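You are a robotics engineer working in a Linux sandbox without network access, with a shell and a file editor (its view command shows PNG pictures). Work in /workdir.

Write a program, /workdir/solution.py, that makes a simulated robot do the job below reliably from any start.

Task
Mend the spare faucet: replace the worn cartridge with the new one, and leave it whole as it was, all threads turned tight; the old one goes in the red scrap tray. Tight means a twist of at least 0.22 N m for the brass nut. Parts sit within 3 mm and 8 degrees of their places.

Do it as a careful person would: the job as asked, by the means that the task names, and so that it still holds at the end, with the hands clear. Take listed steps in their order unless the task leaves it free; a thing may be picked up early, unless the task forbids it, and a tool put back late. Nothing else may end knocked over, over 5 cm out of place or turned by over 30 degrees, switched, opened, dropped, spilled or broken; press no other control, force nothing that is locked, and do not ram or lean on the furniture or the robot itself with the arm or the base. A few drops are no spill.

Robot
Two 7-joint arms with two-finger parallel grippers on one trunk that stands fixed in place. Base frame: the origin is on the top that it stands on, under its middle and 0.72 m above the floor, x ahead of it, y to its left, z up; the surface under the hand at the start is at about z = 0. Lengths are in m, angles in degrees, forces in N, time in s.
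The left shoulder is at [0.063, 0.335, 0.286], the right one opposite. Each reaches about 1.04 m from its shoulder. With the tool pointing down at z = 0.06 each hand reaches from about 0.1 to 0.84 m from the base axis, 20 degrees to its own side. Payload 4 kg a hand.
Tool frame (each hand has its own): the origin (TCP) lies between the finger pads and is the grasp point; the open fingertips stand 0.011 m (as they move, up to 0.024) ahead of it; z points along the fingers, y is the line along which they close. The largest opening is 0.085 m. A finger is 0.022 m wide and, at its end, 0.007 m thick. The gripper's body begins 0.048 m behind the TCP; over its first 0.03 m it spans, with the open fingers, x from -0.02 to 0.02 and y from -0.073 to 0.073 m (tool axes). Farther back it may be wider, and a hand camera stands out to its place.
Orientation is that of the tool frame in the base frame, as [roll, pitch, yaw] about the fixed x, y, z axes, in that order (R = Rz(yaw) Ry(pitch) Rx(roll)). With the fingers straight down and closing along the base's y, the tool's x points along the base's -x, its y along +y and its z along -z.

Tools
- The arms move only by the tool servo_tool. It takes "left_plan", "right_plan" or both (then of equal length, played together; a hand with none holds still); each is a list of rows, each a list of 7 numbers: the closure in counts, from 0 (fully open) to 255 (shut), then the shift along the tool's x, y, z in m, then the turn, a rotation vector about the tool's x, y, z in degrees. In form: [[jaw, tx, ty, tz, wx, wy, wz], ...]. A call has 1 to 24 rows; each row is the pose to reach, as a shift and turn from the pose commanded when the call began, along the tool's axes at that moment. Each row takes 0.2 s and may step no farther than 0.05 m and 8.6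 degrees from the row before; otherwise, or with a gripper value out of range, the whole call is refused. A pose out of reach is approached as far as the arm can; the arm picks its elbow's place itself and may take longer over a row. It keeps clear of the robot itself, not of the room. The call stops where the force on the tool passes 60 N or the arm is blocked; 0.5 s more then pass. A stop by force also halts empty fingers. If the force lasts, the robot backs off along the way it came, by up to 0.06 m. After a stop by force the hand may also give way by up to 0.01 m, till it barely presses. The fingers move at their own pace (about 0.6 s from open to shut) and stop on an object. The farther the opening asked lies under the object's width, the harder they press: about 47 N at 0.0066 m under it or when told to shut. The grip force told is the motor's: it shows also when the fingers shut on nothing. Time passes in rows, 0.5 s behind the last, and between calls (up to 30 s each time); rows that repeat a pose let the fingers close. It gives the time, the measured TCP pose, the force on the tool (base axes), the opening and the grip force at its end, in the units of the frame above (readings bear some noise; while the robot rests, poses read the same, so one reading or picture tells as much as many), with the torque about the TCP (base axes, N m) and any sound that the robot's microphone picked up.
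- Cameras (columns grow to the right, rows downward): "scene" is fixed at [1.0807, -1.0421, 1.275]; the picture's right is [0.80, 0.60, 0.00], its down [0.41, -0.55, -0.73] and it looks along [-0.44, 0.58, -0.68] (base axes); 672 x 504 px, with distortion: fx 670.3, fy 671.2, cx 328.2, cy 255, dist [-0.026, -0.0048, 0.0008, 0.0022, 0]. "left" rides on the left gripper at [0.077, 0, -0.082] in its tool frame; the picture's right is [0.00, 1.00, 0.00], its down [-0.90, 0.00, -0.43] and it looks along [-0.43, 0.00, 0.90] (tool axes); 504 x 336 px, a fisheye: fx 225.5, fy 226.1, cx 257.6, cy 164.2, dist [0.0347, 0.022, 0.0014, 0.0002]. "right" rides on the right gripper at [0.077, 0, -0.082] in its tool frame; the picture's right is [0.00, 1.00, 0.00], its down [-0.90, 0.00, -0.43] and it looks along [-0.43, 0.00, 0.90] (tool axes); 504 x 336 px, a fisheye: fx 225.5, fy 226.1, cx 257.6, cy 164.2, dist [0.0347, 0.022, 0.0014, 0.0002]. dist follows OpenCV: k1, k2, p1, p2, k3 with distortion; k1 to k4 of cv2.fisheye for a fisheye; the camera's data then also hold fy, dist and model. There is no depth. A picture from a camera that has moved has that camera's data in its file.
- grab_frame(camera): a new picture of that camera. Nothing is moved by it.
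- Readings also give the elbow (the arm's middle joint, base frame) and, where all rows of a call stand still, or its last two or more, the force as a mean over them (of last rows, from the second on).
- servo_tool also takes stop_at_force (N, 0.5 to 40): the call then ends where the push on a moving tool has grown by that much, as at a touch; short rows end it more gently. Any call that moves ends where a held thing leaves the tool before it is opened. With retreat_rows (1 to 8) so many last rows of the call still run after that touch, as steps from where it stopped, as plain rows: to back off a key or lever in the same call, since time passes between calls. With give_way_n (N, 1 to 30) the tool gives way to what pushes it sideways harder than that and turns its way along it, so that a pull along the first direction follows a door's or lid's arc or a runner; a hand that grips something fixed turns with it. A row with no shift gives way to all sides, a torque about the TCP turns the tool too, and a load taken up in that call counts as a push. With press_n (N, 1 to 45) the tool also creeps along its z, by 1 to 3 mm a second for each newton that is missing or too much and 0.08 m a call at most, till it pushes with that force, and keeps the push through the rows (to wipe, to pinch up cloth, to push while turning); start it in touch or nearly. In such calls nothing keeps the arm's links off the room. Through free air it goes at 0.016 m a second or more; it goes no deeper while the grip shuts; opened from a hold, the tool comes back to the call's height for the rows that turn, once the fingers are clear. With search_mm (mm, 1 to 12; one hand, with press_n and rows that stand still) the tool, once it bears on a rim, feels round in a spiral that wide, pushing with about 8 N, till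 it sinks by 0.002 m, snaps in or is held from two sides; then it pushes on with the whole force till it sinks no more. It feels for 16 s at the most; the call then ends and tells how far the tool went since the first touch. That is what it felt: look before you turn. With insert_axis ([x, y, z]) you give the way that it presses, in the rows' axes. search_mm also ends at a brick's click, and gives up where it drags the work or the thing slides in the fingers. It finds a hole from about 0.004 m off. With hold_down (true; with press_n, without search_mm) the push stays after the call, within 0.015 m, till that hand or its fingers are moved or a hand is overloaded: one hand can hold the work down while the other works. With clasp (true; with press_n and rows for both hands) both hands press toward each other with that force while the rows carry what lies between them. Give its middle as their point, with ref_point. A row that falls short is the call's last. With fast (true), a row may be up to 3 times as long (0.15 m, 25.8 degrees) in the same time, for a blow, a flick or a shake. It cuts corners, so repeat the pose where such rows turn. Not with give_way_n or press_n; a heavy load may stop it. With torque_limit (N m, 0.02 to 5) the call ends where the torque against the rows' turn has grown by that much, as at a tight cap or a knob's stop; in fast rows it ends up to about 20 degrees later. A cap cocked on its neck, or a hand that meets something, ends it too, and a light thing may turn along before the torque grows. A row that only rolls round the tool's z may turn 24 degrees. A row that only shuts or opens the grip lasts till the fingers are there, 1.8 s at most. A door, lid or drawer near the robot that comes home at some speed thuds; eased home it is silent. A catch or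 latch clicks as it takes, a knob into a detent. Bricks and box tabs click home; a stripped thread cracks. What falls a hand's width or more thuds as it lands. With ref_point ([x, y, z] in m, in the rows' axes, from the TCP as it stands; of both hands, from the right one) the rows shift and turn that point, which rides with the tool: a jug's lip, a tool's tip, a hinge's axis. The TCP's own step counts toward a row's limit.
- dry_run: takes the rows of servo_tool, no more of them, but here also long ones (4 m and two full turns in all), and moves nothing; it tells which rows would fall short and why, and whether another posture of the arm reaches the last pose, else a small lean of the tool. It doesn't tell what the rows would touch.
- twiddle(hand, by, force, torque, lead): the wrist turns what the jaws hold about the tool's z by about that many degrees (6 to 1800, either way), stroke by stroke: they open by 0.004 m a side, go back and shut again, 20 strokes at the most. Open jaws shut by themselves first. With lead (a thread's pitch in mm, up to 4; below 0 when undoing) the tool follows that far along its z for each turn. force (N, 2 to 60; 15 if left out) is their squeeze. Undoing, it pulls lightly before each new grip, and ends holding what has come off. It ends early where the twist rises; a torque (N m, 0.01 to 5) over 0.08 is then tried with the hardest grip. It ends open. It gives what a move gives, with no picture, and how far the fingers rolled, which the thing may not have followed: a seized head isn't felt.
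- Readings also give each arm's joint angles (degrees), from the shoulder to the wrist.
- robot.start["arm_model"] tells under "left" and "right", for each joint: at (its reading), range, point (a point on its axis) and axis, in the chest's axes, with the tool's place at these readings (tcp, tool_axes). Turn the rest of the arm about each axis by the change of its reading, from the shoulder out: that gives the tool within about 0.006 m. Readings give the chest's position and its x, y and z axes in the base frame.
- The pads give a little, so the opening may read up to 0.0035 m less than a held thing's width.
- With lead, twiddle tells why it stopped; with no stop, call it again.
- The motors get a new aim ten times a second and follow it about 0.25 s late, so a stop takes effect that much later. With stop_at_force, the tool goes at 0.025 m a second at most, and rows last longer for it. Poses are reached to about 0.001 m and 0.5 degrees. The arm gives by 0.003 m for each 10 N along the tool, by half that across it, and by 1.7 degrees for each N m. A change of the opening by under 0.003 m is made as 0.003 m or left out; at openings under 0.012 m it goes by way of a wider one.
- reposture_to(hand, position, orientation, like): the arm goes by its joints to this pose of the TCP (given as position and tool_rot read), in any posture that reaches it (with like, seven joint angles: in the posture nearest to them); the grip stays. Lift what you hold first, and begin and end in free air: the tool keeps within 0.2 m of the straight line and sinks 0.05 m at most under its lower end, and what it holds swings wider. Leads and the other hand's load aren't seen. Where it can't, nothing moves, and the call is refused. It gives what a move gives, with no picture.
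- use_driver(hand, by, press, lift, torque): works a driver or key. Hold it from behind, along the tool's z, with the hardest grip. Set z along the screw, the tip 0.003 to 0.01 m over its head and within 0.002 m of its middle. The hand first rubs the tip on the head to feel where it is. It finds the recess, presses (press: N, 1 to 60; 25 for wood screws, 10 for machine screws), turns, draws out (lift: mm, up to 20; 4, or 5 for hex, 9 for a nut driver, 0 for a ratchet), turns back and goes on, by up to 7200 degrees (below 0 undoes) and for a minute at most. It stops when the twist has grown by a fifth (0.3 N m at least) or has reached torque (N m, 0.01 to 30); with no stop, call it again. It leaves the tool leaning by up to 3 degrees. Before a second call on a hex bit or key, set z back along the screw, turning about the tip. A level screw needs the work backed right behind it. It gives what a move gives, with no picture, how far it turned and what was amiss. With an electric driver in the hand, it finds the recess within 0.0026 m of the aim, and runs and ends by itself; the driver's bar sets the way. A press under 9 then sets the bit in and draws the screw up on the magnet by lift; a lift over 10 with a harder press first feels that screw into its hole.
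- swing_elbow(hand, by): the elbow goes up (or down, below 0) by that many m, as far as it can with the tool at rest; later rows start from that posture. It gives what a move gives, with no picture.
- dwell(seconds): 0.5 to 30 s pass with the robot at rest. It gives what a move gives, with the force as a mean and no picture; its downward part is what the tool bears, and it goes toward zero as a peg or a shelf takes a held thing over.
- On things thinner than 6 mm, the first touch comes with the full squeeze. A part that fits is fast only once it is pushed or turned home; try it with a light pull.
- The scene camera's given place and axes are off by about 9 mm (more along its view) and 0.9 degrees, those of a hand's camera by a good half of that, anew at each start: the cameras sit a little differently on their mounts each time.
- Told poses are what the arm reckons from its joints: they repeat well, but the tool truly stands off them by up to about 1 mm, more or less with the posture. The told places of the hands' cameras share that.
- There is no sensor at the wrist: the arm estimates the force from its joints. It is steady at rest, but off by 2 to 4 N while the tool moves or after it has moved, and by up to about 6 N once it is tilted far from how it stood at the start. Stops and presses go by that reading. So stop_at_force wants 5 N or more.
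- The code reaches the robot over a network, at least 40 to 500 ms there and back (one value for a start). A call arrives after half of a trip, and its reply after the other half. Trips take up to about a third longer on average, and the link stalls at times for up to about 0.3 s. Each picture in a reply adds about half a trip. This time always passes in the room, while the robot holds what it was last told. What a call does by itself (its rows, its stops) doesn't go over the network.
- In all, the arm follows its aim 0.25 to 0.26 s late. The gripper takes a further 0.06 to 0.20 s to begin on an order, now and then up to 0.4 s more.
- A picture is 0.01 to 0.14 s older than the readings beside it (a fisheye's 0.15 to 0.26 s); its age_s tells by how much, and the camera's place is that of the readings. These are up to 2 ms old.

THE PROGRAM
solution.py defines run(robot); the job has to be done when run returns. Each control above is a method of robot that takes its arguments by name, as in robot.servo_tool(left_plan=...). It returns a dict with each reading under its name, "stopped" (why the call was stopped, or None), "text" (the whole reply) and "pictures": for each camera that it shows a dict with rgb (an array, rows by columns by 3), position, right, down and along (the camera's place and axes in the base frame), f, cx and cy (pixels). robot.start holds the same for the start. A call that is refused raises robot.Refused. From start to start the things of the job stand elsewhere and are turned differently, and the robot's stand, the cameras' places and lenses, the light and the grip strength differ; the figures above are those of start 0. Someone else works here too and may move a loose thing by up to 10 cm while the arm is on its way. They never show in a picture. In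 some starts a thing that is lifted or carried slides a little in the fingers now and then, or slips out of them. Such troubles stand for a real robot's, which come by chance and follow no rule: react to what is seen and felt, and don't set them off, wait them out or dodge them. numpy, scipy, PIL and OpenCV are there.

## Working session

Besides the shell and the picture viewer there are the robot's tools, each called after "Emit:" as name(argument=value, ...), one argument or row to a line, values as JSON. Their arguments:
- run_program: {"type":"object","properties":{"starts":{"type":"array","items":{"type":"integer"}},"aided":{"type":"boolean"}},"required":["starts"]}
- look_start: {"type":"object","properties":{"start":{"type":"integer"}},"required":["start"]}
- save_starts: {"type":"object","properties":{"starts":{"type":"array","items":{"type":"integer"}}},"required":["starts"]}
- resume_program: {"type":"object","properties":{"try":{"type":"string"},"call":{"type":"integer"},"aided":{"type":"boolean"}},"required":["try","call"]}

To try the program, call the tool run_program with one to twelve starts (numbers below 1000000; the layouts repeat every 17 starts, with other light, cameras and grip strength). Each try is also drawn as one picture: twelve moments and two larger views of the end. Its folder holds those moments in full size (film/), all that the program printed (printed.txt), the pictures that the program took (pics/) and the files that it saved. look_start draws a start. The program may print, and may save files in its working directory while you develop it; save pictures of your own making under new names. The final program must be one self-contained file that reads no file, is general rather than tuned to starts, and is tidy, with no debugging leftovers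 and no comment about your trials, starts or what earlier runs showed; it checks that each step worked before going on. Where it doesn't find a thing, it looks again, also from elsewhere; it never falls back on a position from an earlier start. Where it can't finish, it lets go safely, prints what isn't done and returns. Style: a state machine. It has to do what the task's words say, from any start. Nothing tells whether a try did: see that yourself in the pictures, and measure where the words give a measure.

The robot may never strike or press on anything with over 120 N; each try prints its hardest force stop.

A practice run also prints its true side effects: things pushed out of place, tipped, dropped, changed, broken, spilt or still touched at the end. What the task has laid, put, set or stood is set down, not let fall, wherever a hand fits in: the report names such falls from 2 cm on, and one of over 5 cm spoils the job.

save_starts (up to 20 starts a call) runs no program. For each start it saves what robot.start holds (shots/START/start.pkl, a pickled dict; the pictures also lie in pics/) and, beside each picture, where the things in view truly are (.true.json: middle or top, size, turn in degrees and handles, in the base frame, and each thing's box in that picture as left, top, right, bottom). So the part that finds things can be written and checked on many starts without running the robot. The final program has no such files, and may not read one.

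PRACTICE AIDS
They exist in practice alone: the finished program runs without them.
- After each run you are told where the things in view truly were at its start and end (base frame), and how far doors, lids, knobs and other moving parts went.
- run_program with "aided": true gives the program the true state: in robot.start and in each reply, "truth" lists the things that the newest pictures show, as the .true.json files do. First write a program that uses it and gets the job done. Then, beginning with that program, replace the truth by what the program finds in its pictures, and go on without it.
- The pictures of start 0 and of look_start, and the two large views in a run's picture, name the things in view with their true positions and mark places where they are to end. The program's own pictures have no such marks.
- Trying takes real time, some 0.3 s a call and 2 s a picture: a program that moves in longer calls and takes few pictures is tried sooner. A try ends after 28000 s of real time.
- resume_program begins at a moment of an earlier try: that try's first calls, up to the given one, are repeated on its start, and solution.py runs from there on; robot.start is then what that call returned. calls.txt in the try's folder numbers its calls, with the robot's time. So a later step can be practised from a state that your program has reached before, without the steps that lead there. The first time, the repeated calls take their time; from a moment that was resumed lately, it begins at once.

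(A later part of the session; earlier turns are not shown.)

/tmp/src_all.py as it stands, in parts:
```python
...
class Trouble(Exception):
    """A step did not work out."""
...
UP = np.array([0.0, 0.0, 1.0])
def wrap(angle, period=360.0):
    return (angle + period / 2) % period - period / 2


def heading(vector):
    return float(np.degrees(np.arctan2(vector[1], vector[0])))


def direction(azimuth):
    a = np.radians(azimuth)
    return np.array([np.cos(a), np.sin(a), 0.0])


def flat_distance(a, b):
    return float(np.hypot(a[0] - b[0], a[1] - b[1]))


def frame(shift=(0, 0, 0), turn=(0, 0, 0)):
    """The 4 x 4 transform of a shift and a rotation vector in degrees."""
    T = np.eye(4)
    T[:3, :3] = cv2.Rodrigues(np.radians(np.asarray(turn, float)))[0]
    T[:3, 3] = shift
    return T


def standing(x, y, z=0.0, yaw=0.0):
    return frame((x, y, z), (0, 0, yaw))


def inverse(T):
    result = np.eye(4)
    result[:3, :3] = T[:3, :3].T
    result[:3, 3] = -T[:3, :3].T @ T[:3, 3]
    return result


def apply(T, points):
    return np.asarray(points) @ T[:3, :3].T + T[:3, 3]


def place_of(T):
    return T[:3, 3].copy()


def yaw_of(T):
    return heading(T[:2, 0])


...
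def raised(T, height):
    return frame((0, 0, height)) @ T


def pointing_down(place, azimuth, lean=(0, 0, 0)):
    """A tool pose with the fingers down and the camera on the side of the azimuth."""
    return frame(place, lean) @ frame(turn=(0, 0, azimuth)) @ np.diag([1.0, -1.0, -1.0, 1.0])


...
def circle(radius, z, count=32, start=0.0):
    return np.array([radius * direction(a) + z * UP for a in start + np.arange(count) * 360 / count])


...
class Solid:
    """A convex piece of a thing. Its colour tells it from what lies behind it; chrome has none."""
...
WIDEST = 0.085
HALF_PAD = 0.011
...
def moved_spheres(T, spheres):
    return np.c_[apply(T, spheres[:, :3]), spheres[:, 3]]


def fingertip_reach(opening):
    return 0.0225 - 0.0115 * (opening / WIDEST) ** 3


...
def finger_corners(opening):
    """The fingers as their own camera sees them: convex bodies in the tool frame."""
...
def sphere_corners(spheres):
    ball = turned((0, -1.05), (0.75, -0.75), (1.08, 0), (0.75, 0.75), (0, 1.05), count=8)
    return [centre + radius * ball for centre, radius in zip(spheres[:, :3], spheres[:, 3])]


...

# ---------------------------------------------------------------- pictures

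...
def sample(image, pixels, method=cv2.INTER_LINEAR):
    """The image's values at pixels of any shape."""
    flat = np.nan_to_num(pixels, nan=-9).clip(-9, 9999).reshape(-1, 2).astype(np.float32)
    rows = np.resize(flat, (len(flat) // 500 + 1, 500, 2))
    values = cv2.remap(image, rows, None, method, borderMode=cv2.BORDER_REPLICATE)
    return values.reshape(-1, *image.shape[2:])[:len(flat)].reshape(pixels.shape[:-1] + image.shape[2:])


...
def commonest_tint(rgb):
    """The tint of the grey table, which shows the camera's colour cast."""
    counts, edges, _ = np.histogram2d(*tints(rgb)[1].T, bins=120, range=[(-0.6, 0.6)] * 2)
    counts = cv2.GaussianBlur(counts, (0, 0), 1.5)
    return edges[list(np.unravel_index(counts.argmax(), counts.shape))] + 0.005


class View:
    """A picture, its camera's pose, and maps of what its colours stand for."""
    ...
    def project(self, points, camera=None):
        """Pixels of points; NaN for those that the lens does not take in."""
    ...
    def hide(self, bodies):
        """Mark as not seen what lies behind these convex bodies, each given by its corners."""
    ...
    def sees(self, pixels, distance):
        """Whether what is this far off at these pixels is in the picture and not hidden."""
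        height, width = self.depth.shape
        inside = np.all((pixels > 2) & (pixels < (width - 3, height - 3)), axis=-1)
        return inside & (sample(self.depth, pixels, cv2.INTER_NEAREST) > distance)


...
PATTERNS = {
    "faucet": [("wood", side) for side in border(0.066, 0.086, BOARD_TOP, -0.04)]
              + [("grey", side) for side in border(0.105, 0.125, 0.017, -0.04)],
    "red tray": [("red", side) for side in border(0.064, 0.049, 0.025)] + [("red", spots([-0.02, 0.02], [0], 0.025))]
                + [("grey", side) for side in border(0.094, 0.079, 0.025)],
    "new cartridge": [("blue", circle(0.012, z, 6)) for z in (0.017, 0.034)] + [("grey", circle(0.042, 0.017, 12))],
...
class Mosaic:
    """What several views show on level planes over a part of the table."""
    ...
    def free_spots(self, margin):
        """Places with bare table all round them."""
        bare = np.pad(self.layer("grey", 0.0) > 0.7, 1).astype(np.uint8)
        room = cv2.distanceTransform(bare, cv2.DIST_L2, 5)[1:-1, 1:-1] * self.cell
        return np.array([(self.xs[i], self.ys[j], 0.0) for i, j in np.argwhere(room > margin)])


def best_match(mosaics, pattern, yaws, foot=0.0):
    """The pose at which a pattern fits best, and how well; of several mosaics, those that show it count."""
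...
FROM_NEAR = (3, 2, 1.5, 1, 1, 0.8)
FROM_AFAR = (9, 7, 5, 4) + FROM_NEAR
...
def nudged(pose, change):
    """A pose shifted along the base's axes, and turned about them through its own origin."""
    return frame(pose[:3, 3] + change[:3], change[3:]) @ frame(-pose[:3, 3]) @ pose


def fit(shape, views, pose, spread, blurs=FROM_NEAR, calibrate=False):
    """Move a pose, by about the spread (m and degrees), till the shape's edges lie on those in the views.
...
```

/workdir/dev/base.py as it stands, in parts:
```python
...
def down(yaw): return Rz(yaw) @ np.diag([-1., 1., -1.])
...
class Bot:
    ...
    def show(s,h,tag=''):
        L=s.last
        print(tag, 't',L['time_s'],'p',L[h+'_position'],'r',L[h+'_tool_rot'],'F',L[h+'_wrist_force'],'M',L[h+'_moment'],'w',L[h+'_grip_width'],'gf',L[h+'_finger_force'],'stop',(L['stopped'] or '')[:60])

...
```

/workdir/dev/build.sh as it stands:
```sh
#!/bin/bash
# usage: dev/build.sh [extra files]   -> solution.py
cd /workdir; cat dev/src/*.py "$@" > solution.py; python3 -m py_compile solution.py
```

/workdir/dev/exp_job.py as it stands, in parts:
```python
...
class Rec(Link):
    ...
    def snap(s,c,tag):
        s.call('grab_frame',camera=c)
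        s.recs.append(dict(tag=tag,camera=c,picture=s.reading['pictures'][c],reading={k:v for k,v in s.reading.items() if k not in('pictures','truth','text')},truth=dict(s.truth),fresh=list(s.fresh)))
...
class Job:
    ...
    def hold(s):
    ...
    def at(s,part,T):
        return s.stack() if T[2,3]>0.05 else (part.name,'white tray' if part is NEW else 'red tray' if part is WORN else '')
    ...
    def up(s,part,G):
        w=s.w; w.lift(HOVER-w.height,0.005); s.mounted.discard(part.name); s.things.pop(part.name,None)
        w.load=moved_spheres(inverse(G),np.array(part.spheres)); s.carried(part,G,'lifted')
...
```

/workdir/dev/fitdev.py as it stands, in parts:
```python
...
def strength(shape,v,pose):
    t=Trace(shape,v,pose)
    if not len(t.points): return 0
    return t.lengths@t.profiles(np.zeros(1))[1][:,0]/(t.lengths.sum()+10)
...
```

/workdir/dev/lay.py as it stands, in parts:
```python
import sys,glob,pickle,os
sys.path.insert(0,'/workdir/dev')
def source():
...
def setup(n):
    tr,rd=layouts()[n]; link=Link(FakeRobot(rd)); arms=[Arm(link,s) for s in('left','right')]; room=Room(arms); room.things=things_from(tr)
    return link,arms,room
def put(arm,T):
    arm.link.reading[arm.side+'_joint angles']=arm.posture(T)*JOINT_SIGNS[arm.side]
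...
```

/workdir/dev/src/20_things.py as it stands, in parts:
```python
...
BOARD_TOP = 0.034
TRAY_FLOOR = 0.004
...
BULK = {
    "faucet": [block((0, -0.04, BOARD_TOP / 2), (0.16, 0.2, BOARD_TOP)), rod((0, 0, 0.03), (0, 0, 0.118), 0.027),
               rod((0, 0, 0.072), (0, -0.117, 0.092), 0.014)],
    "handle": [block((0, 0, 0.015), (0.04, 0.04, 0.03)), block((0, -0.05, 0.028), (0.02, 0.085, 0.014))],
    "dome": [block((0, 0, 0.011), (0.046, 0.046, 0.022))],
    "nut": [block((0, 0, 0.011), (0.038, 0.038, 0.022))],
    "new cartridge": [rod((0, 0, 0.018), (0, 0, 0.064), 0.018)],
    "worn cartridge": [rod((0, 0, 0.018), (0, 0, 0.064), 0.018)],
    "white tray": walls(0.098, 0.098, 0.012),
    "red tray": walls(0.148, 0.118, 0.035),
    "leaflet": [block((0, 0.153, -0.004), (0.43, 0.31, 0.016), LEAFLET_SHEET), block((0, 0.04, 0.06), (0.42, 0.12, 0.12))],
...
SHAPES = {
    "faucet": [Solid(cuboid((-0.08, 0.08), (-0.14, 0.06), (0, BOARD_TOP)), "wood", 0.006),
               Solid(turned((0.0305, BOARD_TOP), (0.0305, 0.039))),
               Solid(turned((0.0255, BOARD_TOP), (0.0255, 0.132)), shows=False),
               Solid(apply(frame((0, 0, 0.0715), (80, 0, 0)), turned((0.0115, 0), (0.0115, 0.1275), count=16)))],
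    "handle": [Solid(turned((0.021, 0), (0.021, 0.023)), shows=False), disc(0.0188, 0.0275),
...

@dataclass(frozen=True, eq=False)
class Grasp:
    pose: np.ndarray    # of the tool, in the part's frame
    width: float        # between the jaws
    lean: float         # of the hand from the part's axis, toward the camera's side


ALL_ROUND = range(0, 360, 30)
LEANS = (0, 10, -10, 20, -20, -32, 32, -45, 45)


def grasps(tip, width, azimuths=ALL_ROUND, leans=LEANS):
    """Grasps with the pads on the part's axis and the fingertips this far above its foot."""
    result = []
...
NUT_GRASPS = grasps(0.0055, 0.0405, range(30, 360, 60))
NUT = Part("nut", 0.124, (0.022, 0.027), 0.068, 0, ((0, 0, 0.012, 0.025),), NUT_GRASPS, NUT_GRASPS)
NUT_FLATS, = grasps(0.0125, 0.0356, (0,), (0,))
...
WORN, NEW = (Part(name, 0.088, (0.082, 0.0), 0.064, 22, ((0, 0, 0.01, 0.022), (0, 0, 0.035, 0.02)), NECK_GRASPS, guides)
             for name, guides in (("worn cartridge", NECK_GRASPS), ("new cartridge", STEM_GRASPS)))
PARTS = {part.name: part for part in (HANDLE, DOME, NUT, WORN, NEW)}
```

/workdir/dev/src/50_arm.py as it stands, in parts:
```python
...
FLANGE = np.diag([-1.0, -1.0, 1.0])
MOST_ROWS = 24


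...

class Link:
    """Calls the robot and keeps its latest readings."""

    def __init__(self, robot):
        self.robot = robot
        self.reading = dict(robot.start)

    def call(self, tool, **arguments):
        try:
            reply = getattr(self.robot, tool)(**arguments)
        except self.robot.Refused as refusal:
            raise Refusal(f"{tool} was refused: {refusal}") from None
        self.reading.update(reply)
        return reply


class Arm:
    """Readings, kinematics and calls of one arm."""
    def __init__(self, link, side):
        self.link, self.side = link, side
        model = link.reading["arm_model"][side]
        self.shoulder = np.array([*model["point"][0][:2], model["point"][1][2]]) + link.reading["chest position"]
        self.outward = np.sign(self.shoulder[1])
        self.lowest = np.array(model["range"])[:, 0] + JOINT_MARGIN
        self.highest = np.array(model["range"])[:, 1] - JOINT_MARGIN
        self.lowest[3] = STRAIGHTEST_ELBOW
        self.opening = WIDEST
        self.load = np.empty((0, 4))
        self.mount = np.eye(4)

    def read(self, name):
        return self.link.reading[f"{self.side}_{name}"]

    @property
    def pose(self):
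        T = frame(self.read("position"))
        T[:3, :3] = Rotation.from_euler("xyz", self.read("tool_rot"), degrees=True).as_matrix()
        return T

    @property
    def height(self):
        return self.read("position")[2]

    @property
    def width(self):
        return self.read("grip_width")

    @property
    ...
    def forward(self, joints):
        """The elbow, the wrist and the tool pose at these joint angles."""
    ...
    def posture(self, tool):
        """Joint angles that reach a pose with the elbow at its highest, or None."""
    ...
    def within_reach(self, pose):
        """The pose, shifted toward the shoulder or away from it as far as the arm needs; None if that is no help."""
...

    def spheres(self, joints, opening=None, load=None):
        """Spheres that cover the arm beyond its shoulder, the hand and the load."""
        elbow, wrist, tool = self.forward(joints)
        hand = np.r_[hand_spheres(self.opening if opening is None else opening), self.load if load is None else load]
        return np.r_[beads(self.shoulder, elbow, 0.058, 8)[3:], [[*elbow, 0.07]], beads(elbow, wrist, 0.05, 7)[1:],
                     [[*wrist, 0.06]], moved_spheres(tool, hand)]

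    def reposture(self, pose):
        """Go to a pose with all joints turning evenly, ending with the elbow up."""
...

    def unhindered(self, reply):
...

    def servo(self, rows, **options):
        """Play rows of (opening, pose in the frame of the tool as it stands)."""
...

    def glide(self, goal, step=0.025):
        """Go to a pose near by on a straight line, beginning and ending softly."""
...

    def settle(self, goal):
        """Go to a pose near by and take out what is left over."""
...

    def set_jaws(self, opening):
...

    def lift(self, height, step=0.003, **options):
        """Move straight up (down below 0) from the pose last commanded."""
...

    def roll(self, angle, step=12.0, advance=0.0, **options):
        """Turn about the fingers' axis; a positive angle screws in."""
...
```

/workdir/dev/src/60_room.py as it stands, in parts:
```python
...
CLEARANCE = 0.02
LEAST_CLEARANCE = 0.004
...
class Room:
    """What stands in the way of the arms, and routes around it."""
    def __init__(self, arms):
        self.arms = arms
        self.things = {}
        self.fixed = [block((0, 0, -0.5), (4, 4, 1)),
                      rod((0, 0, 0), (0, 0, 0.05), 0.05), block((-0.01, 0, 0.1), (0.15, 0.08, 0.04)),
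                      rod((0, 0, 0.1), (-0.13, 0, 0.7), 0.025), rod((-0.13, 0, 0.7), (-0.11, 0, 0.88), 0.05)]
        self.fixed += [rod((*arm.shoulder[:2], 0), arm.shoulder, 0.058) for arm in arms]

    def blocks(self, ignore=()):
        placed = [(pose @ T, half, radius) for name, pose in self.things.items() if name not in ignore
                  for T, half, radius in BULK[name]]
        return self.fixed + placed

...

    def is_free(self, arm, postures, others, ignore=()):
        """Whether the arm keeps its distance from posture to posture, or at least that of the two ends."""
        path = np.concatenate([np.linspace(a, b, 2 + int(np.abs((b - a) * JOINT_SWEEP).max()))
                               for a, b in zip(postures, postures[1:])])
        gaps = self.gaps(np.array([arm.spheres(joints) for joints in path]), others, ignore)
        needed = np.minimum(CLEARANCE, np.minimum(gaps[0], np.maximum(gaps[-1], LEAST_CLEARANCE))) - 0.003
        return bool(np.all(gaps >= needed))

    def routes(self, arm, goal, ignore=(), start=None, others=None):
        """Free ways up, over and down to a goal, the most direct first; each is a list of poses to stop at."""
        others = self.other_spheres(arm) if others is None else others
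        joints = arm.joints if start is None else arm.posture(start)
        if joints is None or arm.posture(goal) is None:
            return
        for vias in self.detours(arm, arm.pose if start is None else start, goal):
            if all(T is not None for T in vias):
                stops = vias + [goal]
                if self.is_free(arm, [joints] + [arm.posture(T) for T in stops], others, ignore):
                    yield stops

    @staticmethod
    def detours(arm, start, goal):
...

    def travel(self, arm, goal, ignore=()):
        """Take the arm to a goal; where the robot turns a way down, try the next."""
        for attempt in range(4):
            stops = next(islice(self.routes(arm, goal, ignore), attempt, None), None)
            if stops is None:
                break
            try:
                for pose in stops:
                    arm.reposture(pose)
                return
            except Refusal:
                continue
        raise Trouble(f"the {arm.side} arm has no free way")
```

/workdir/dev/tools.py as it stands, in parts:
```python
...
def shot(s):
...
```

```bash
cd /workdir; cp -r dev/src dev/src_v1
python3 - <<'E'
import re
p='/workdir/dev/src/60_room.py'; s=open(p).read()
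s=s.replace('''        self.things = {}
''','''        self.things = {}
        self.mounted = [WORN, NUT, DOME, HANDLE]
        self.bare_spots = np.empty((0, 3))
''')
a=s.index('    def blocks('); b=s.index('    def is_free(')
s=s[:a]+'''    def put(self, name, pose):
        """Note where a thing stands; the parts on the faucet go with it."""
        if name == "faucet":
            shift = pose @ inverse(self.things.get(name, pose))
            for part in self.mounted:
                self.things[part.name] = shift @ self.things.get(part.name, raised(pose, part.seat))
        self.things[name] = pose

    def seat(self, part):
        return raised(self.things["faucet"], part.seat)

    @property
    def stack(self):
        return ("faucet", *(part.name for part in self.mounted))

    def blocks(self, ignore=(), floor=-1.0):
        """The obstacles that stand higher than a floor."""
        placed = [(pose @ T, half, radius) for name, pose in self.things.items() if name not in ignore
                  for T, half, radius in BULK[name]]
        return [(T, half, radius) for T, half, radius in self.fixed + placed
                if T[2, 3] + np.abs(T[2, :3]) @ half + radius > floor + 0.003]

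    def other(self, arm):
        return self.arms[1 - self.arms.index(arm)]

    def other_spheres(self, arm):
        return self.other(arm).spheres(self.other(arm).joints)

    def gaps(self, spheres, others, ignore=(), floor=-1.0):
        """For sets of spheres (sets, spheres, 4), the gap of each set to each obstacle."""
        centres, radii = spheres[..., :3], spheres[..., 3]
        columns = []
        for T, half, radius in self.blocks(ignore, floor):
            beyond = np.abs((centres - T[:3, 3]) @ T[:3, :3]) - half
            distance = np.linalg.norm(np.maximum(beyond, 0), axis=-1) + np.minimum(beyond.max(axis=-1), 0)
            columns.append((distance - radius - radii).min(axis=1))
        apart = np.linalg.norm(centres[:, :, None] - others[:, :3], axis=-1) - radii[..., None] - others[:, 3]
        return np.c_[np.transpose(columns), apart.min(axis=(1, 2))]

    def gap_at(self, arm, pose, ignore=(), floor=0.0, opening=None, load=None, others=None):
        """The smallest gap that the arm would have at a pose; -1 where it is out of reach."""
        joints = arm.posture(pose)
        if joints is None:
            return -1.0
        others = self.other_spheres(arm) if others is None else others
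        return self.gaps(arm.spheres(joints, opening, load)[None], others, ignore, floor).min()

'''+s[b:]
s=s.replace('''    def routes(self, arm, goal, ignore=(), start=None, others=None):
        """Free ways up, over and down to a goal, the most direct first; each is a list of poses to stop at."""
        others = self.other_spheres(arm) if others is None else others
        joints = arm.joints if start is None else arm.posture(start)
        if joints is None or arm.posture(goal) is None:
            return
        for vias in self.detours(arm, arm.pose if start is None else start, goal):
            if all(T is not None for T in vias):
                stops = vias + [goal]
                if self.is_free(arm, [joints] + [arm.posture(T) for T in stops], others, ignore):
                    yield stops
''','''    def routes(self, arm, goal):
        """Free ways up, over and down to a goal, the most direct first; each is a list of poses to stop at."""
        if arm.posture(goal) is None:
            return
        for vias in self.detours(arm, arm.pose, goal):
            if all(T is not None for T in vias):
                stops = vias + [goal]
                if self.is_free(arm, [arm.joints] + [arm.posture(T) for T in stops]):
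                    yield stops

    def has_route(self, arm, goal):
        return next(self.routes(arm, goal), None) is not None
''')
s=s.replace('def is_free(self, arm, postures, others, ignore=()):','def is_free(self, arm, postures):').replace('for joints in path]), others, ignore)','for joints in path]), self.other_spheres(arm))')
s=s.replace('def travel(self, arm, goal, ignore=()):','def travel(self, arm, goal):').replace('self.routes(arm, goal, ignore)','self.routes(arm, goal)')
open(p,'w').write(s)

p='/workdir/dev/src/50_arm.py'; s=open(p).read()
s=s.replace('''        self.reading.update(reply)
        return reply
''','''        self.reading.update(reply)
        self.sounds += str(reply.get("heard") or "")
        return reply
''').replace('''        self.reading = dict(robot.start)
''','''        self.reading = dict(robot.start)
        self.sounds = ""
''')
s=s.replace("        self.mount = np.eye(4)\n","")
s=s.replace('''    @property
    def joints(self):''','''    @property
    def push(self):
        """The force with which the tool bears down."""
        return self.read("wrist_force")[2]

    @property
    def joints(self):''')
s=s.replace('''    def spheres(self, joints,''','''    def strength(self, joints):
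        """The upward pull that the shoulder has left beside the arm's own weight."""
        elbow, wrist, tool = self.forward(joints)
        elbow, wrist, tool = (flat_distance(point, self.shoulder) for point in (elbow, wrist, tool[:3, 3]))
        return (SHOULDER_TORQUE - ARM_WEIGHTS @ (elbow, wrist, tool)) / tool

    def spheres(self, joints,''')
s=s.replace('MOST_ROWS = 24\n','SHOULDER_TORQUE = 37.0\nARM_WEIGHTS = np.array([19.6, 20.0, 10.3])\nMOST_ROWS = 24\n')
s+='''
    def touch(self, lowest, force=7):
        """Go straight down till the tool bears on something; False if it gets to the lowest height without."""
        for _ in range(4):
            if self.height < lowest + 0.001:
                return False
            if self.lift(max(lowest - self.height, -0.07), stop_at_force=force)["stopped"]:
                return True
        raise Trouble(f"the {self.side} arm does not get down")

    def press(self, force, rows=10, **options):
        """Push straight down with a force; pull up with one below 0."""
        way = -np.sign(force) * self.pose[2, :3]
        return self.servo([(self.opening, np.eye(4))] * rows, press_n=abs(force), insert_axis=way.tolist(), **options)

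    def ease_off(self):
        """Take back a push, so that the fingers can open without a jerk."""
        for _ in range(3):
            if self.push > 4:
                self.lift(self.push * GIVE)

    def rise(self, height):
        """Go straight up to a height."""
        if height > self.height + 0.001:
            self.glide(raised(self.pose, height - self.height), 0.012)
'''
s=s.replace('MOST_ROWS = 24\n','GIVE = 0.0003\nMOST_ROWS = 24\n')
open(p,'w').write(s)
E
cat > dev/src/70_eyes.py <<'E'


# ---------------------------------------------------------------- looking

TABLE_AREA = (-0.25, -0.9), (1.1, 0.9)
SURVEY_HEIGHT = 0.43
ROUND_TRIP = (-135, -45, 45, 135)
NEIGHBOURHOOD = 0.16

# For the things that have a pattern: the yaws to try, the height of the foot, and the least score.
SOUGHT = {"faucet": (range(0, 180, 5), 0.0, 0.55), "red tray": (range(0, 180, 6), 0.0, 0.55),
          "new cartridge": ((0,), TRAY_FLOOR, 0.3), "leaflet": (range(0, 360, 6), 0.0, 0.6)}

# For each thing that is measured: the tool's height and its distance to the side while it looks,
# how far a first guess may be off (m and degrees), and the least share of its edges that have to show.
MEASURED = {
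    "faucet": (0.25, 0.0, (0.01, 0.01, 0, 0, 0, 5), 0.42),
    "red tray": (0.22, 0.0, (0.01, 0.01, 0, 0, 0, 5), 0.42),
    "handle": (0.1, 0.0, (0.004, 0.004, 0, 0, 0, 5), 0.42),
    "dome": (0.1, 0.0, (0.004, 0.004, 0, 0, 0, 0), 0.42),
    "nut": (0.1, 0.0, (0.004, 0.004, 0, 0, 0, 5), 0.42),
    "worn cartridge": (0.13, 0.0, (0.004, 0.004, 0, 0, 0, 0), 0.36),
    "new cartridge": (0.12, 0.08, (0.004, 0.004, 0, 0, 0, 4), 0.25),
}

WHOLE_FAUCET = SHAPES["faucet"] + [Solid(solid.corners + part.seat * UP, shows=solid.shows and part is HANDLE)
                                   for part in (DOME, HANDLE) for solid in SHAPES[part.name]]
ABOUT_FACE = standing(0, -0.08, 0, 180)
COVERS = {name: [solid.corners for solid in SHAPES[name]] for name in PARTS}
COVERS["faucet"] = [solid.corners for solid in SHAPES["faucet"][1:]]


def key_yaw(views, pose):
    """The direction in which the white key interrupts the blue of the new cartridge's barrel."""
    yaws = np.arange(0, 360, 3)
    points = pose[:3, 3] + np.array([circle(0.0185, z, len(yaws)) for z in (0.018, 0.023, 0.028)])
    total, weights = np.zeros((2, len(yaws)))
    for view in views:
        facing = circle(1, 0, len(yaws)) @ direction(heading(view.camera[:3, 3] - pose[:3, 3]))
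        pixels = view.project(points)
        weight = view.sees(pixels, view.distance(points)) * np.maximum(facing - 0.5, 0) ** 2
        total += np.sum(weight * sample(view.maps["blue"], pixels), axis=0)
        weights += weight.sum(axis=0)
    blue = (total + 0.003) / (weights + 0.005)
    return float(yaws[np.argmin(sum(np.roll(blue, k) for k in range(-2, 3)))])


class Eyes:
    """Takes pictures and keeps the room's things up to date."""

    def __init__(self, link, room):
        self.link, self.room = link, room
        self.casts, self.mounts = {}, {}

    def grab(self, camera, subjects=()):
        """A picture, with what is known to hide parts of it."""
        picture = self.link.call("grab_frame", camera=camera)["pictures"][camera]
        covers = [apply(pose, corners) for name, pose in self.room.things.items() if name not in subjects
                  for corners in COVERS.get(name, ())]
        for arm in self.room.arms:
            if arm.side != camera:
                covers += sphere_corners(arm.spheres(arm.joints))
                continue
            covers += [apply(arm.pose, corners) for corners in finger_corners(min(arm.width, WIDEST))]
            if arm.held and arm.held.part.name not in subjects:
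                covers += [apply(arm.pose @ inverse(arm.held.grasp.pose), corners)
                           for corners in COVERS[arm.held.part.name]]
        return camera, picture, covers

    def develop(self, camera, picture, covers):
        view = View(picture, self.casts[camera])
        view.camera = view.told @ self.mounts.get(camera, np.eye(4))
        view.hide(covers)
        return view

    def shoot(self, arm, *subjects):
        return self.develop(*self.grab(arm.side, subjects))

    def survey(self):
        """Find the things of the job from high above; what does not show is sought from other places."""
        shots = [self.grab("scene")]
        for ahead in (0.47, 0.32, 0.57):
            for arm, turn in product(self.room.arms, (90, 0, -90)):
                pose = arm.within_reach(pointing_down((ahead, arm.shoulder[1], SURVEY_HEIGHT), turn * arm.outward))
                if pose is not None:
                    arm.reposture(pose)
                    shots.append(self.grab(arm.side))
            for camera in {shot[0] for shot in shots}:
                tints_seen = [commonest_tint(picture["rgb"]) for side, picture, _ in shots if side == camera]
                self.casts[camera] = np.median(tints_seen, axis=0)
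            views = [self.develop(*shot) for shot in shots]
            found = {name: self.match(name, views, *TABLE_AREA, 0.01) for name in SOUGHT}
            missing = [name for name, pose in found.items() if pose is None]
            if not missing:
                break
        if set(missing) - {"leaflet"}:
            raise Trouble("not found: " + ", ".join(missing))
        for name in set(found) - set(missing):
            self.room.put(name, found[name])
        self.room.put("white tray", raised(found["new cartridge"], -TRAY_FLOOR))
        self.room.bare_spots = Mosaic(views, *TABLE_AREA, 0.01).free_spots(0.05)

    @staticmethod
    def match(name, views, low, high, cell):
        """Where in an area the colours of a thing show, or None."""
        yaws, foot, least = SOUGHT[name]
        groups = [[view] for view in views] if name == "leaflet" else [views]
        score, pose = best_match([Mosaic(group, low, high, cell) for group in groups], PATTERNS[name], yaws, foot)
        return pose if score > least else None

    def walk_round(self, arm, name, subjects):
        """Views of a thing from those sides that the arm can get to."""
        height, aside = MEASURED[name][:2]
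        centre = place_of(self.room.things[name]) * (1, 1, 0)
        views = []
        for azimuth in heading(centre - arm.shoulder) + np.array(ROUND_TRIP):
            for share, extra in ((1, 0), (0.5, 0), (0, 0), (0, 0.04), (0, 0.09), (0, 0.15)):
                place = centre + share * aside * direction(azimuth) + (height + extra) * UP
                pose = arm.within_reach(pointing_down(place, azimuth))
                if pose is not None and self.room.gap_at(arm, pose) > 0.012 and self.room.has_route(arm, pose):
                    self.room.travel(arm, pose)
                    views.append(self.shoot(arm, *subjects))
                    break
        if not views:
            raise Trouble(f"the {arm.side} arm cannot look at the {name}")
        return views

    def calibrate(self, arm):
        """Measure the whole faucet, and with it how the arm's camera sits on its mount."""
        spread, least = MEASURED["faucet"][2:]
        for _ in range(4):
            aim = self.room.things["faucet"]
            views = self.walk_round(arm, "faucet", self.room.stack)
            board = self.match("faucet", views[-1:], aim[:2, 3] - NEIGHBOURHOOD - 0.15, aim[:2, 3] + NEIGHBOURHOOD + 0.15, 0.005)
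            if board is None:
                continue
            board = fit(WHOLE_FAUCET[:1], views, board, spread, FROM_AFAR, calibrate=True)
            pose = max(board, board @ ABOUT_FACE, key=lambda T: sum(
                agreement(WHOLE_FAUCET[1:], view, fit(WHOLE_FAUCET, [view], T, spread)) for view in views))
            pose = fit(WHOLE_FAUCET, views, pose, spread, calibrate=True)
            self.room.put("faucet", pose)
            if len(views) > 2 and all(agreement(WHOLE_FAUCET, view, pose) > least for view in views):
                self.mounts[arm.side] = inverse(views[0].told) @ views[0].camera
                return
        raise Trouble("the faucet cannot be measured")

    def guesses(self, name, views):
        """Poses to start a fit from: the one last known, then what a search of the views turns up."""
        known = self.room.things[name]
        if name != "new cartridge":
            yield known
        if name in SOUGHT:
            margin = NEIGHBOURHOOD + (0.05 if name == "new cartridge" else 0.15)
            pose = self.match(name, views, known[:2, 3] - margin, known[:2, 3] + margin, margin / 70)
            if pose is not None:
                flipped = name == "faucet" and abs(wrap(yaw_of(pose) - yaw_of(known))) > 90
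                yield pose @ ABOUT_FACE if flipped else pose

    def locate(self, name, views):
        """The pose at which most of these views show a thing, or None."""
        shape, (spread, least) = SHAPES[name], MEASURED[name][2:]
        for pose in self.guesses(name, views):
            if name == "new cartridge":
                pose = fit(shape[:1], views, pose, (*spread[:5], 0), FROM_AFAR)
                pose = standing(*pose[:3, 3], key_yaw(views, pose))
            pose = fit(shape, views, pose, spread, FROM_NEAR if name in PARTS else FROM_AFAR)
            if np.median([agreement(shape, view, pose) for view in views]) > least:
                return pose
        return None

    def study(self, arm, name):
        """Measure a thing from all round; where it has moved, follow it and measure again."""
        for _ in range(4):
            aim = self.room.things[name]
            pose = self.locate(name, self.walk_round(arm, name, (name,)))
            if pose is None:
                break
            self.room.put(name, pose)
            if flat_distance(aim[:3, 3], pose[:3, 3]) < 0.03:
                return
        raise Trouble(f"the {name} is not found")

    def confirm(self, arm, name, tolerance):
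        """Whether one look from where the hand is shows a thing in its place."""
        shape, known, (spread, least) = SHAPES[name], self.room.things[name], MEASURED[name][2:]
        view = self.shoot(arm, name)
        pose = fit(shape, [view], known, spread, FROM_NEAR if name in PARTS else FROM_AFAR)
        return agreement(shape, view, pose) > least and flat_distance(pose[:3, 3], known[:3, 3]) < tolerance

    def sits_well(self, arm):
        """Whether the part in a hand still sits where it was gripped."""
        part, grasp = arm.held.part, arm.held.grasp
        shape, view = SHAPES[part.name], self.shoot(arm, part.name)
        poses = [fit(shape, [view], raised(arm.pose @ inverse(grasp.pose), -slide), (0.0007, 0.0007, 0.0007, 0, 0, 1))
                 for slide in (0, 0.006, 0.009, 0.012)]
        return np.argmax([agreement(shape, view, pose) for pose in poses]) == 0
E
cat > dev/src/80_plan.py <<'E'


# ---------------------------------------------------------------- choosing grasps and places

TABLE_LIFT = 0.07
SPARE_OPENING = 0.024
STROKE = 120
NO_ARM = np.array([[0, 0, 9, 0.01]])


def is_on_faucet(pose):
    return pose[2, 3] > 0.08


def hover(part, pose, grasp):
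    """The tool's pose with a part lifted clear of a place."""
    return raised(pose @ grasp.pose, part.lift if is_on_faucet(pose) else TABLE_LIFT)


def load_of(part, grasp):
    return moved_spheres(inverse(grasp.pose), np.array(part.spheres))


def rest_pose(arm):
    return pointing_down(arm.shoulder + 0.4 * direction(30 * arm.outward) + 0.17 * UP, -35 * arm.outward)


class Planner:
    """Weighs the ways in which a step can be done."""

    def __init__(self, room):
        self.room = room

    def ease(self, arm, part, pose, grasp, others=None):
        """How well an arm can take or leave a part at a pose with a grasp: about 1 at best, 0 if not at all."""
        tools = pose @ grasp.pose, hover(part, pose, grasp)
        postures = [arm.posture(T) for T in tools]
        if any(joints is None for joints in postures):
            return 0.0
        spheres = np.array([arm.spheres(joints, grasp.width + SPARE_OPENING, load_of(part, grasp)) for joints in postures])
        ignore = self.room.stack if is_on_faucet(pose) else (part.name,)
        others = self.room.other_spheres(arm) if others is None else others
        gap = self.room.gaps(spheres, others, ignore, pose[2, 3]).min()
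        if gap < LEAST_CLEARANCE:
            return 0.0
        slack = np.minimum(arm.highest - postures, postures - arm.lowest).min(axis=0)
        comfort = 0.6 * min(gap / CLEARANCE, 1) + 0.2 * min(slack[6] / 25, 1) + 0.2 * min(slack[3] / 10, 1)
        return float(comfort * (1 - abs(grasp.lean) / 100))

    def first_with_route(self, arm, scored, goal_of):
        """Of (score, choice) pairs, the best choice to whose goal the arm has a way; None if there is none."""
        ranked = sorted((pair for pair in scored if pair[0] > 0), key=lambda pair: -pair[0])
        return next((choice for _, choice in ranked[:20] if self.room.has_route(arm, goal_of(choice))), None)

    def goals(self, part):
        """The poses in which a part may end."""
        if part is WORN:
            return [self.room.things["red tray"] @ standing(0, 0, TRAY_FLOOR, yaw) for yaw in ALL_ROUND]
        return [self.room.seat(part) @ standing(0, 0, 0, yaw) for yaw in (ALL_ROUND if part is NUT else (0,))]

    def ease_at_goal(self, arm, part, grasp):
        if grasp not in part.guides or (part is NUT and grasp.lean):
            return 0.0
        return max(self.ease(arm, part, pose, grasp, NO_ARM) for pose in self.goals(part))

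    def grasp_to_pull(self, arm, part):
        pose = self.room.things[part.name]

        def score(grasp):
            ease = self.ease(arm, part, pose, grasp)
            if not ease:
                return 0.0
            weakness = max(part.pull - arm.strength(arm.posture(pose @ grasp.pose)), 0)
            onward = self.ease_at_goal(arm, part, grasp) if part is WORN else 1.0
            return ease * (0.5 + onward) * 0.9 ** weakness

        grasp = self.first_with_route(arm, [(score(g), g) for g in part.grasps], lambda g: hover(part, pose, g))
        if grasp is None:
            raise Trouble(f"there is no grasp to take the {part.name} off")
        return grasp

    def grasp_to_fetch(self, arm, part):
        """A grasp that serves all the way to the part's goal, or else one to move it to a handier place."""
        pose = self.room.things[part.name]

        def score(grasp):
            ease = self.ease(arm, part, pose, grasp)
            key_in_view = 1.2 if part is NEW and grasp.pose[0, 0] > 0.5 else 1.0
            return ease and ease * (0.01 + self.ease_at_goal(arm, part, grasp)) * key_in_view

        scored = [(score(grasp), grasp) for grasp in {*part.grasps, *part.guides}]
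        grasp = self.first_with_route(arm, scored, lambda g: hover(part, pose, g))
        if grasp is None:
            raise Trouble(f"there is no grasp for the {part.name}")
        return grasp

    def goal_for(self, arm):
        """The best goal for the part in a hand, as it is held; None if it has to be taken anew."""
        part, grasp = arm.held.part, arm.held.grasp
        if not self.ease_at_goal(arm, part, grasp):
            return None
        poses = self.goals(part)
        if part is NUT:
            start = self.stroke_azimuth(arm, 0, 5) + STROKE
            poses = [self.room.seat(NUT) @ standing(0, 0, 0, start - yaw_of(self.room.seat(NUT) @ grasp.pose))]
        scored = [(self.ease(arm, part, pose, grasp), pose) for pose in poses]
        return self.first_with_route(arm, scored, lambda pose: hover(part, pose, grasp))

    def parking_places(self, arm, part, others):
        """Places on the bare table near the faucet, the handiest first."""
        faucet = place_of(self.room.things["faucet"])
        spots = self.room.bare_spots
        reach = np.linalg.norm((spots - arm.shoulder)[:, :2], axis=1)
        cost = np.linalg.norm(spots - faucet, axis=1) + 0.5 * np.abs(reach - 0.42)
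        balls = np.c_[spots + 0.012 * UP, np.full(len(spots), 0.028)][:, None]
        roomy = self.room.gaps(balls, others, (part.name,), 0.0).min(axis=1) > 0.05
        return [spots[i] for i in np.argsort(cost) if roomy[i] and 0.27 < reach[i] < 0.66][::3]

    def parking_pose(self, arm):
        """Where to set down the part in a hand, so that it is easy to take up for its goal."""
        part, grasp = arm.held.part, arm.held.grasp
        others = self.room.other_spheres(arm)
        guides = sorted(part.guides, key=lambda g: -self.ease_at_goal(arm, part, g))[:3]
        yaw = yaw_of(arm.pose @ inverse(grasp.pose)) - heading(arm.pose[:3, 3] - arm.shoulder)
        for least, place in product((0.7, 0.3), self.parking_places(arm, part, others)[:150]):
            for turn in (0, 45, -45, 90, -90, 135, -135, 180):
                pose = standing(*place, yaw + heading(place - arm.shoulder) + turn)
                spheres = moved_spheres(pose, np.array(part.spheres))
                bare = all(np.linalg.norm(self.room.bare_spots[:, :2] - s[:2], axis=1).min() < 0.03 for s in spheres)
                if (bare and self.room.gaps(spheres[None], others, (), 0.0).min() > 0.04
                        and self.ease(arm, part, pose, grasp) > least * (1 - abs(grasp.lean) / 100)
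                        and any(self.ease(arm, part, pose, g, NO_ARM) > least * (1 - abs(g.lean) / 100) for g in guides)
                        and self.room.has_route(arm, hover(part, pose, grasp))):
                    return pose
        raise Trouble(f"there is no place to set the {part.name} down")

    def stroke_azimuth(self, arm, first, step):
        """The azimuth at which the strokes that screw the nut in end; they start a stroke before it."""
        place = place_of(self.room.seat(NUT) @ NUT_FLATS.pose)

        def score(azimuth):
            poses = [pointing_down(place, azimuth + turn) for turn in range(0, STROKE + 1, 30)]
            postures = [arm.posture(pose) for pose in poses]
            if any(joints is None for joints in postures) or np.ptp(np.array(postures)[:, 6]) > STROKE + 30:
                return -1.0
            gap = min(self.room.gap_at(arm, pose, self.room.stack, opening=0.055, load=arm.load[:0]) for pose in poses)
            return min(gap, 0.03) - 0.00005 * abs(postures[2][6])

        azimuth = max(first + np.arange(0, 360, step), key=score)
        if score(azimuth) < 0:
            raise Trouble("there is no room to turn the nut")
        return azimuth

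    def holds(self, holder):
        """Poses in which an arm's open fingers bear on the board, with their scores and the poses to come from."""
        worker, faucet = self.room.other(holder), self.room.things["faucet"]
        ahead = heading(faucet[:3, 3] - worker.shoulder)
        postures = [worker.posture(pointing_down(faucet[:3, 3] + 0.155 * UP, ahead + turn)) for turn in range(-150, 151, 50)]
        sweep = np.concatenate([NO_ARM] + [worker.spheres(joints, 0.052) for joints in postures if joints is not None])
        scored = []
        for turn, tilt in product(range(-105, 106, 15), (54, 48, 60)):
            azimuth = yaw_of(faucet) + 90 + turn
            tips = pointing_down(faucet[:3, 3] + 0.036 * direction(azimuth) + BOARD_TOP * UP, azimuth,
                                 tilt * direction(azimuth + 90))
            pose = tips @ frame((-HALF_PAD, 0, -fingertip_reach(WIDEST)))
            entry = raised(pose, 0.03) @ frame((0, 0, -0.09))
            gap = min(self.room.gap_at(holder, T, self.room.stack, others=sweep) for T in (pose, entry))
            if gap > 0.005:
                scored.append((0.5 + min(gap / CLEARANCE, 1) - abs(tilt - 54) / 40 - abs(turn) / 400, (pose, entry)))
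        return scored

    def fitness(self, arm):
        """How well the job goes with this arm as the worker and the other one holding."""
        faucet, cartridge = self.room.things["faucet"], self.room.things["new cartridge"]
        holds = self.holds(self.room.other(arm))
        if not holds or arm.posture(pointing_down(faucet[:3, 3] + 0.225 * UP, heading(faucet[:3, 3] - arm.shoulder))) is None:
            return 0.0
        score, (hold, _) = max(holds, key=lambda pair: pair[0])
        holder = self.room.other(arm)
        places = self.parking_places(arm, HANDLE, holder.spheres(holder.posture(hold)))
        reach = max(self.ease(arm, NEW, cartridge, grasp, NO_ARM) for grasp in NEW.grasps)
        strain = max(flat_distance(arm.shoulder, faucet[:3, 3]) - 0.5, 0)
        return score * (0.05 + reach) * min(len(places) / 40 + 0.1, 1) * np.exp(-4 * strain)
E
cat > dev/src/90_job.py <<'E'


# ---------------------------------------------------------------- the job

MOST_TROUBLES = 25
MOST_REGRIPS = 2
HOLD_FORCE = 38
TIGHT = 0.55        # N m; the reading is rough, so this is well over the 0.22 that counts as tight
PITCH = 0.0015
THREAD = 0.0045     # the nut is this much higher when it is free
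STROKE_OPENING = 0.052
PECKS = [(0, 0, 0)] + [(*(0.0012 * direction(a))[:2], turn) for a, turn in
                       ((0, 3), (180, -3), (90, -3), (270, 3), (45, 6), (225, -6), (135, 0), (315, 0))]


class Job:
    """The state machine. Each state is a method that returns the next state; most go back to decide."""

    def __init__(self, robot):
        self.link = Link(robot)
        self.worker, self.holder = arms = [Arm(self.link, side) for side in ("left", "right")]
        self.room = Room(arms)
        self.eyes = Eyes(self.link, self.room)
        self.planner = Planner(self.room)
        self.to_remove = [HANDLE, DOME, NUT, WORN]
        self.to_place = [WORN, NEW, NUT, DOME, HANDLE]
        self.unsure = set()     # things that are not where they were
        self.tops = {}          # for each seat, the height at which its part was felt before it was taken off
        self.hold = None        # while the board is held: the pose that the holder came from
        self.regrips = 0
        self.troubles = 0

    def run(self):
        state = self.survey
        while state:
            try:
                state = state()
            except Trouble as trouble:
                print(f"{state.__name__}: {trouble}")
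                self.troubles += 1
                state = self.recover if self.troubles < MOST_TROUBLES else self.give_up

    # ---- getting ready

    def survey(self):
        self.eyes.survey()
        for arm in self.room.arms:
            self.room.travel(arm, rest_pose(arm))
        faucet = place_of(self.room.things["faucet"])
        self.worker, self.holder = sorted(self.room.arms, key=lambda arm: flat_distance(arm.shoulder, faucet))
        return self.choose_worker

    def choose_worker(self):
        self.eyes.calibrate(self.worker)
        if self.planner.fitness(self.holder) > self.planner.fitness(self.worker):
            self.room.travel(self.worker, rest_pose(self.worker))
            self.worker, self.holder = self.holder, self.worker
            self.eyes.calibrate(self.worker)
        return self.decide

    def decide(self):
        if not self.room.things:
            return self.survey
        if self.worker.side not in self.eyes.mounts:
            return self.choose_worker
        if self.hold is not None and (not self.to_remove or "faucet" in self.unsure):
            return self.release_board
        if self.unsure:
            return self.look_again
        if self.worker.held:
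            is_due = not self.to_remove and self.worker.held.part is self.to_place[0]
            return self.deliver if is_due else self.park
        if self.to_remove:
            return self.take_off if self.hold is not None else self.hold_board
        if self.to_place:
            return self.check_seat if self.to_place[0] in self.room.mounted else self.fetch
        return self.finish

    def look_again(self):
        name = min(self.unsure)
        self.eyes.study(self.worker, name)
        self.unsure.remove(name)
        return self.decide

    def hold_board(self):
        holder = self.holder
        self.hover_upright()
        chosen = self.planner.first_with_route(holder, self.planner.holds(holder), lambda poses: poses[1])
        if chosen is None:
            raise Trouble("the board cannot be held")
        pose, entry = chosen
        self.room.travel(holder, entry)
        self.hold = entry
        self.expect("faucet", 0.003)
        holder.glide(raised(pose, 0.03))
        holder.glide(raised(pose, 0.008))
        if not holder.touch(pose[2, 3] - 0.012, 8) or abs(holder.height - pose[2, 3]) > 0.006:
            raise Trouble("the fingers did not land on the board")
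        holder.press(HOLD_FORCE, hold_down=True)
        return self.decide

    def release_board(self):
        if self.holder.height < self.hold[2, 3] - 0.06:
            self.holder.lift(0.035, 0.005)
        self.holder.glide(self.hold)
        self.hold = None
        self.room.travel(self.holder, rest_pose(self.holder))
        return self.decide

    # ---- taking apart

    def take_off(self):
        part = self.to_remove[0]
        if self.holder.push < HOLD_FORCE / 2:
            raise Trouble("the board is no longer held down")
        if part.seat not in self.tops:
            self.tops[part.seat] = self.feel_top(part)
            self.worker.rise(self.upright_pose()[2, 3])
        return self.unscrew if part is NUT else self.pull_off

    def unscrew(self):
        worker = self.worker
        seat = self.room.seat(NUT)
        azimuth = self.planner.stroke_azimuth(worker, yaw_of(self.room.things["nut"]), 60)
        start = pointing_down(place_of(seat @ NUT_FLATS.pose), azimuth)
        self.hover_over_faucet(raised(start, NUT.lift - 0.007))
        worker.set_jaws(STROKE_OPENING)
        self.descend(start)
        free = 0
        for stroke in range(16):
            self.grip_flats(raised(start, min(stroke * PITCH * STROKE / 360, THREAD)))
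            worker.unhindered(worker.roll(-STROKE, advance=-PITCH * STROKE / 360, torque_limit=1.2))
            height = worker.height
            worker.lift(0.004, 0.002)
            free = free + 1 if worker.height - height > 0.003 else 0
            worker.lift(-0.004, 0.002)
            self.room.things["nut"] = standing(*seat[:2, 3], NUT.seat + THREAD, yaw_of(worker.pose))
            worker.set_jaws(STROKE_OPENING)
            if free == 2:
                worker.rise(start[2, 3] + NUT.lift - 0.007)
                return self.pull_off
            worker.unhindered(worker.roll(STROKE))
        raise Trouble("the nut does not come free")

    def pull_off(self):
        worker, part = self.worker, self.to_remove[0]
        pose = self.room.things[part.name]
        grasp = self.planner.grasp_to_pull(worker, part)
        self.hover_over_faucet(hover(part, pose, grasp))
        self.grip(part, pose, grasp)
        height = worker.height
        for force in range(6, 46, 2):
            if worker.press(-force, rows=5)["stopped"] or worker.height > height + 0.012:
                break
        if worker.height < height + 0.012:
            worker.lift(0.03, 0.03)
        if worker.height < height + 0.012:
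            raise Trouble(f"the {part.name} does not come off")
        self.check_grip(grasp)
        self.room.mounted.remove(self.to_remove.pop(0))
        self.lift_clear(part, pose, grasp)
        return self.decide

    # ---- moving parts

    def park(self):
        self.set_down(self.planner.parking_pose(self.worker))
        return self.decide

    def fetch(self):
        worker, part = self.worker, self.to_place[0]
        self.unsure.add(part.name)
        self.eyes.study(worker, part.name)
        self.unsure.remove(part.name)
        pose = self.room.things[part.name]
        grasp = self.planner.grasp_to_fetch(worker, part)
        self.room.travel(worker, hover(part, pose, grasp))
        self.expect(part.name, 0.004)
        self.grip(part, pose, grasp)
        self.lift_clear(part, pose, grasp)
        return self.decide

    def deliver(self):
        worker = self.worker
        part, grasp = worker.held.part, worker.held.grasp
        self.goal = self.planner.goal_for(worker)
        if self.goal is None:
            self.troubles += 1
            return self.park
        if part is WORN:
            return self.scrap
        self.hover_over_faucet(hover(part, self.goal, grasp))
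        self.check_grip(grasp)
        if not self.eyes.sits_well(worker) and self.regrips < MOST_REGRIPS:
            self.regrips += 1
            return self.park
        return self.screw_on if part is NUT else self.push_in

    def scrap(self):
        worker = self.worker
        self.room.travel(worker, raised(hover(WORN, self.goal, worker.held.grasp), 0.03))
        self.expect("red tray", 0.02)
        self.set_down(self.goal)
        self.to_place.remove(WORN)
        return self.decide

    # ---- putting together

    def push_in(self):
        worker = self.worker
        part, grasp = worker.held.part, worker.held.grasp
        for x, y, turn in PECKS:
            pose = self.goal @ standing(x, y, 0, turn)
            home = (pose @ grasp.pose)[2, 3]
            worker.settle(raised(pose @ grasp.pose, part.lift - 0.008))
            self.link.sounds = ""
            worker.touch(home - 0.004, 8)
            for force in (15, 22, 28):
                if "snap" not in self.link.sounds:
                    worker.press(force)
            is_in = "snap" in self.link.sounds or worker.height < home + 0.008
            worker.ease_off()
            self.check_grip(grasp)
            if is_in:
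                self.leave_on_faucet()
                return self.decide
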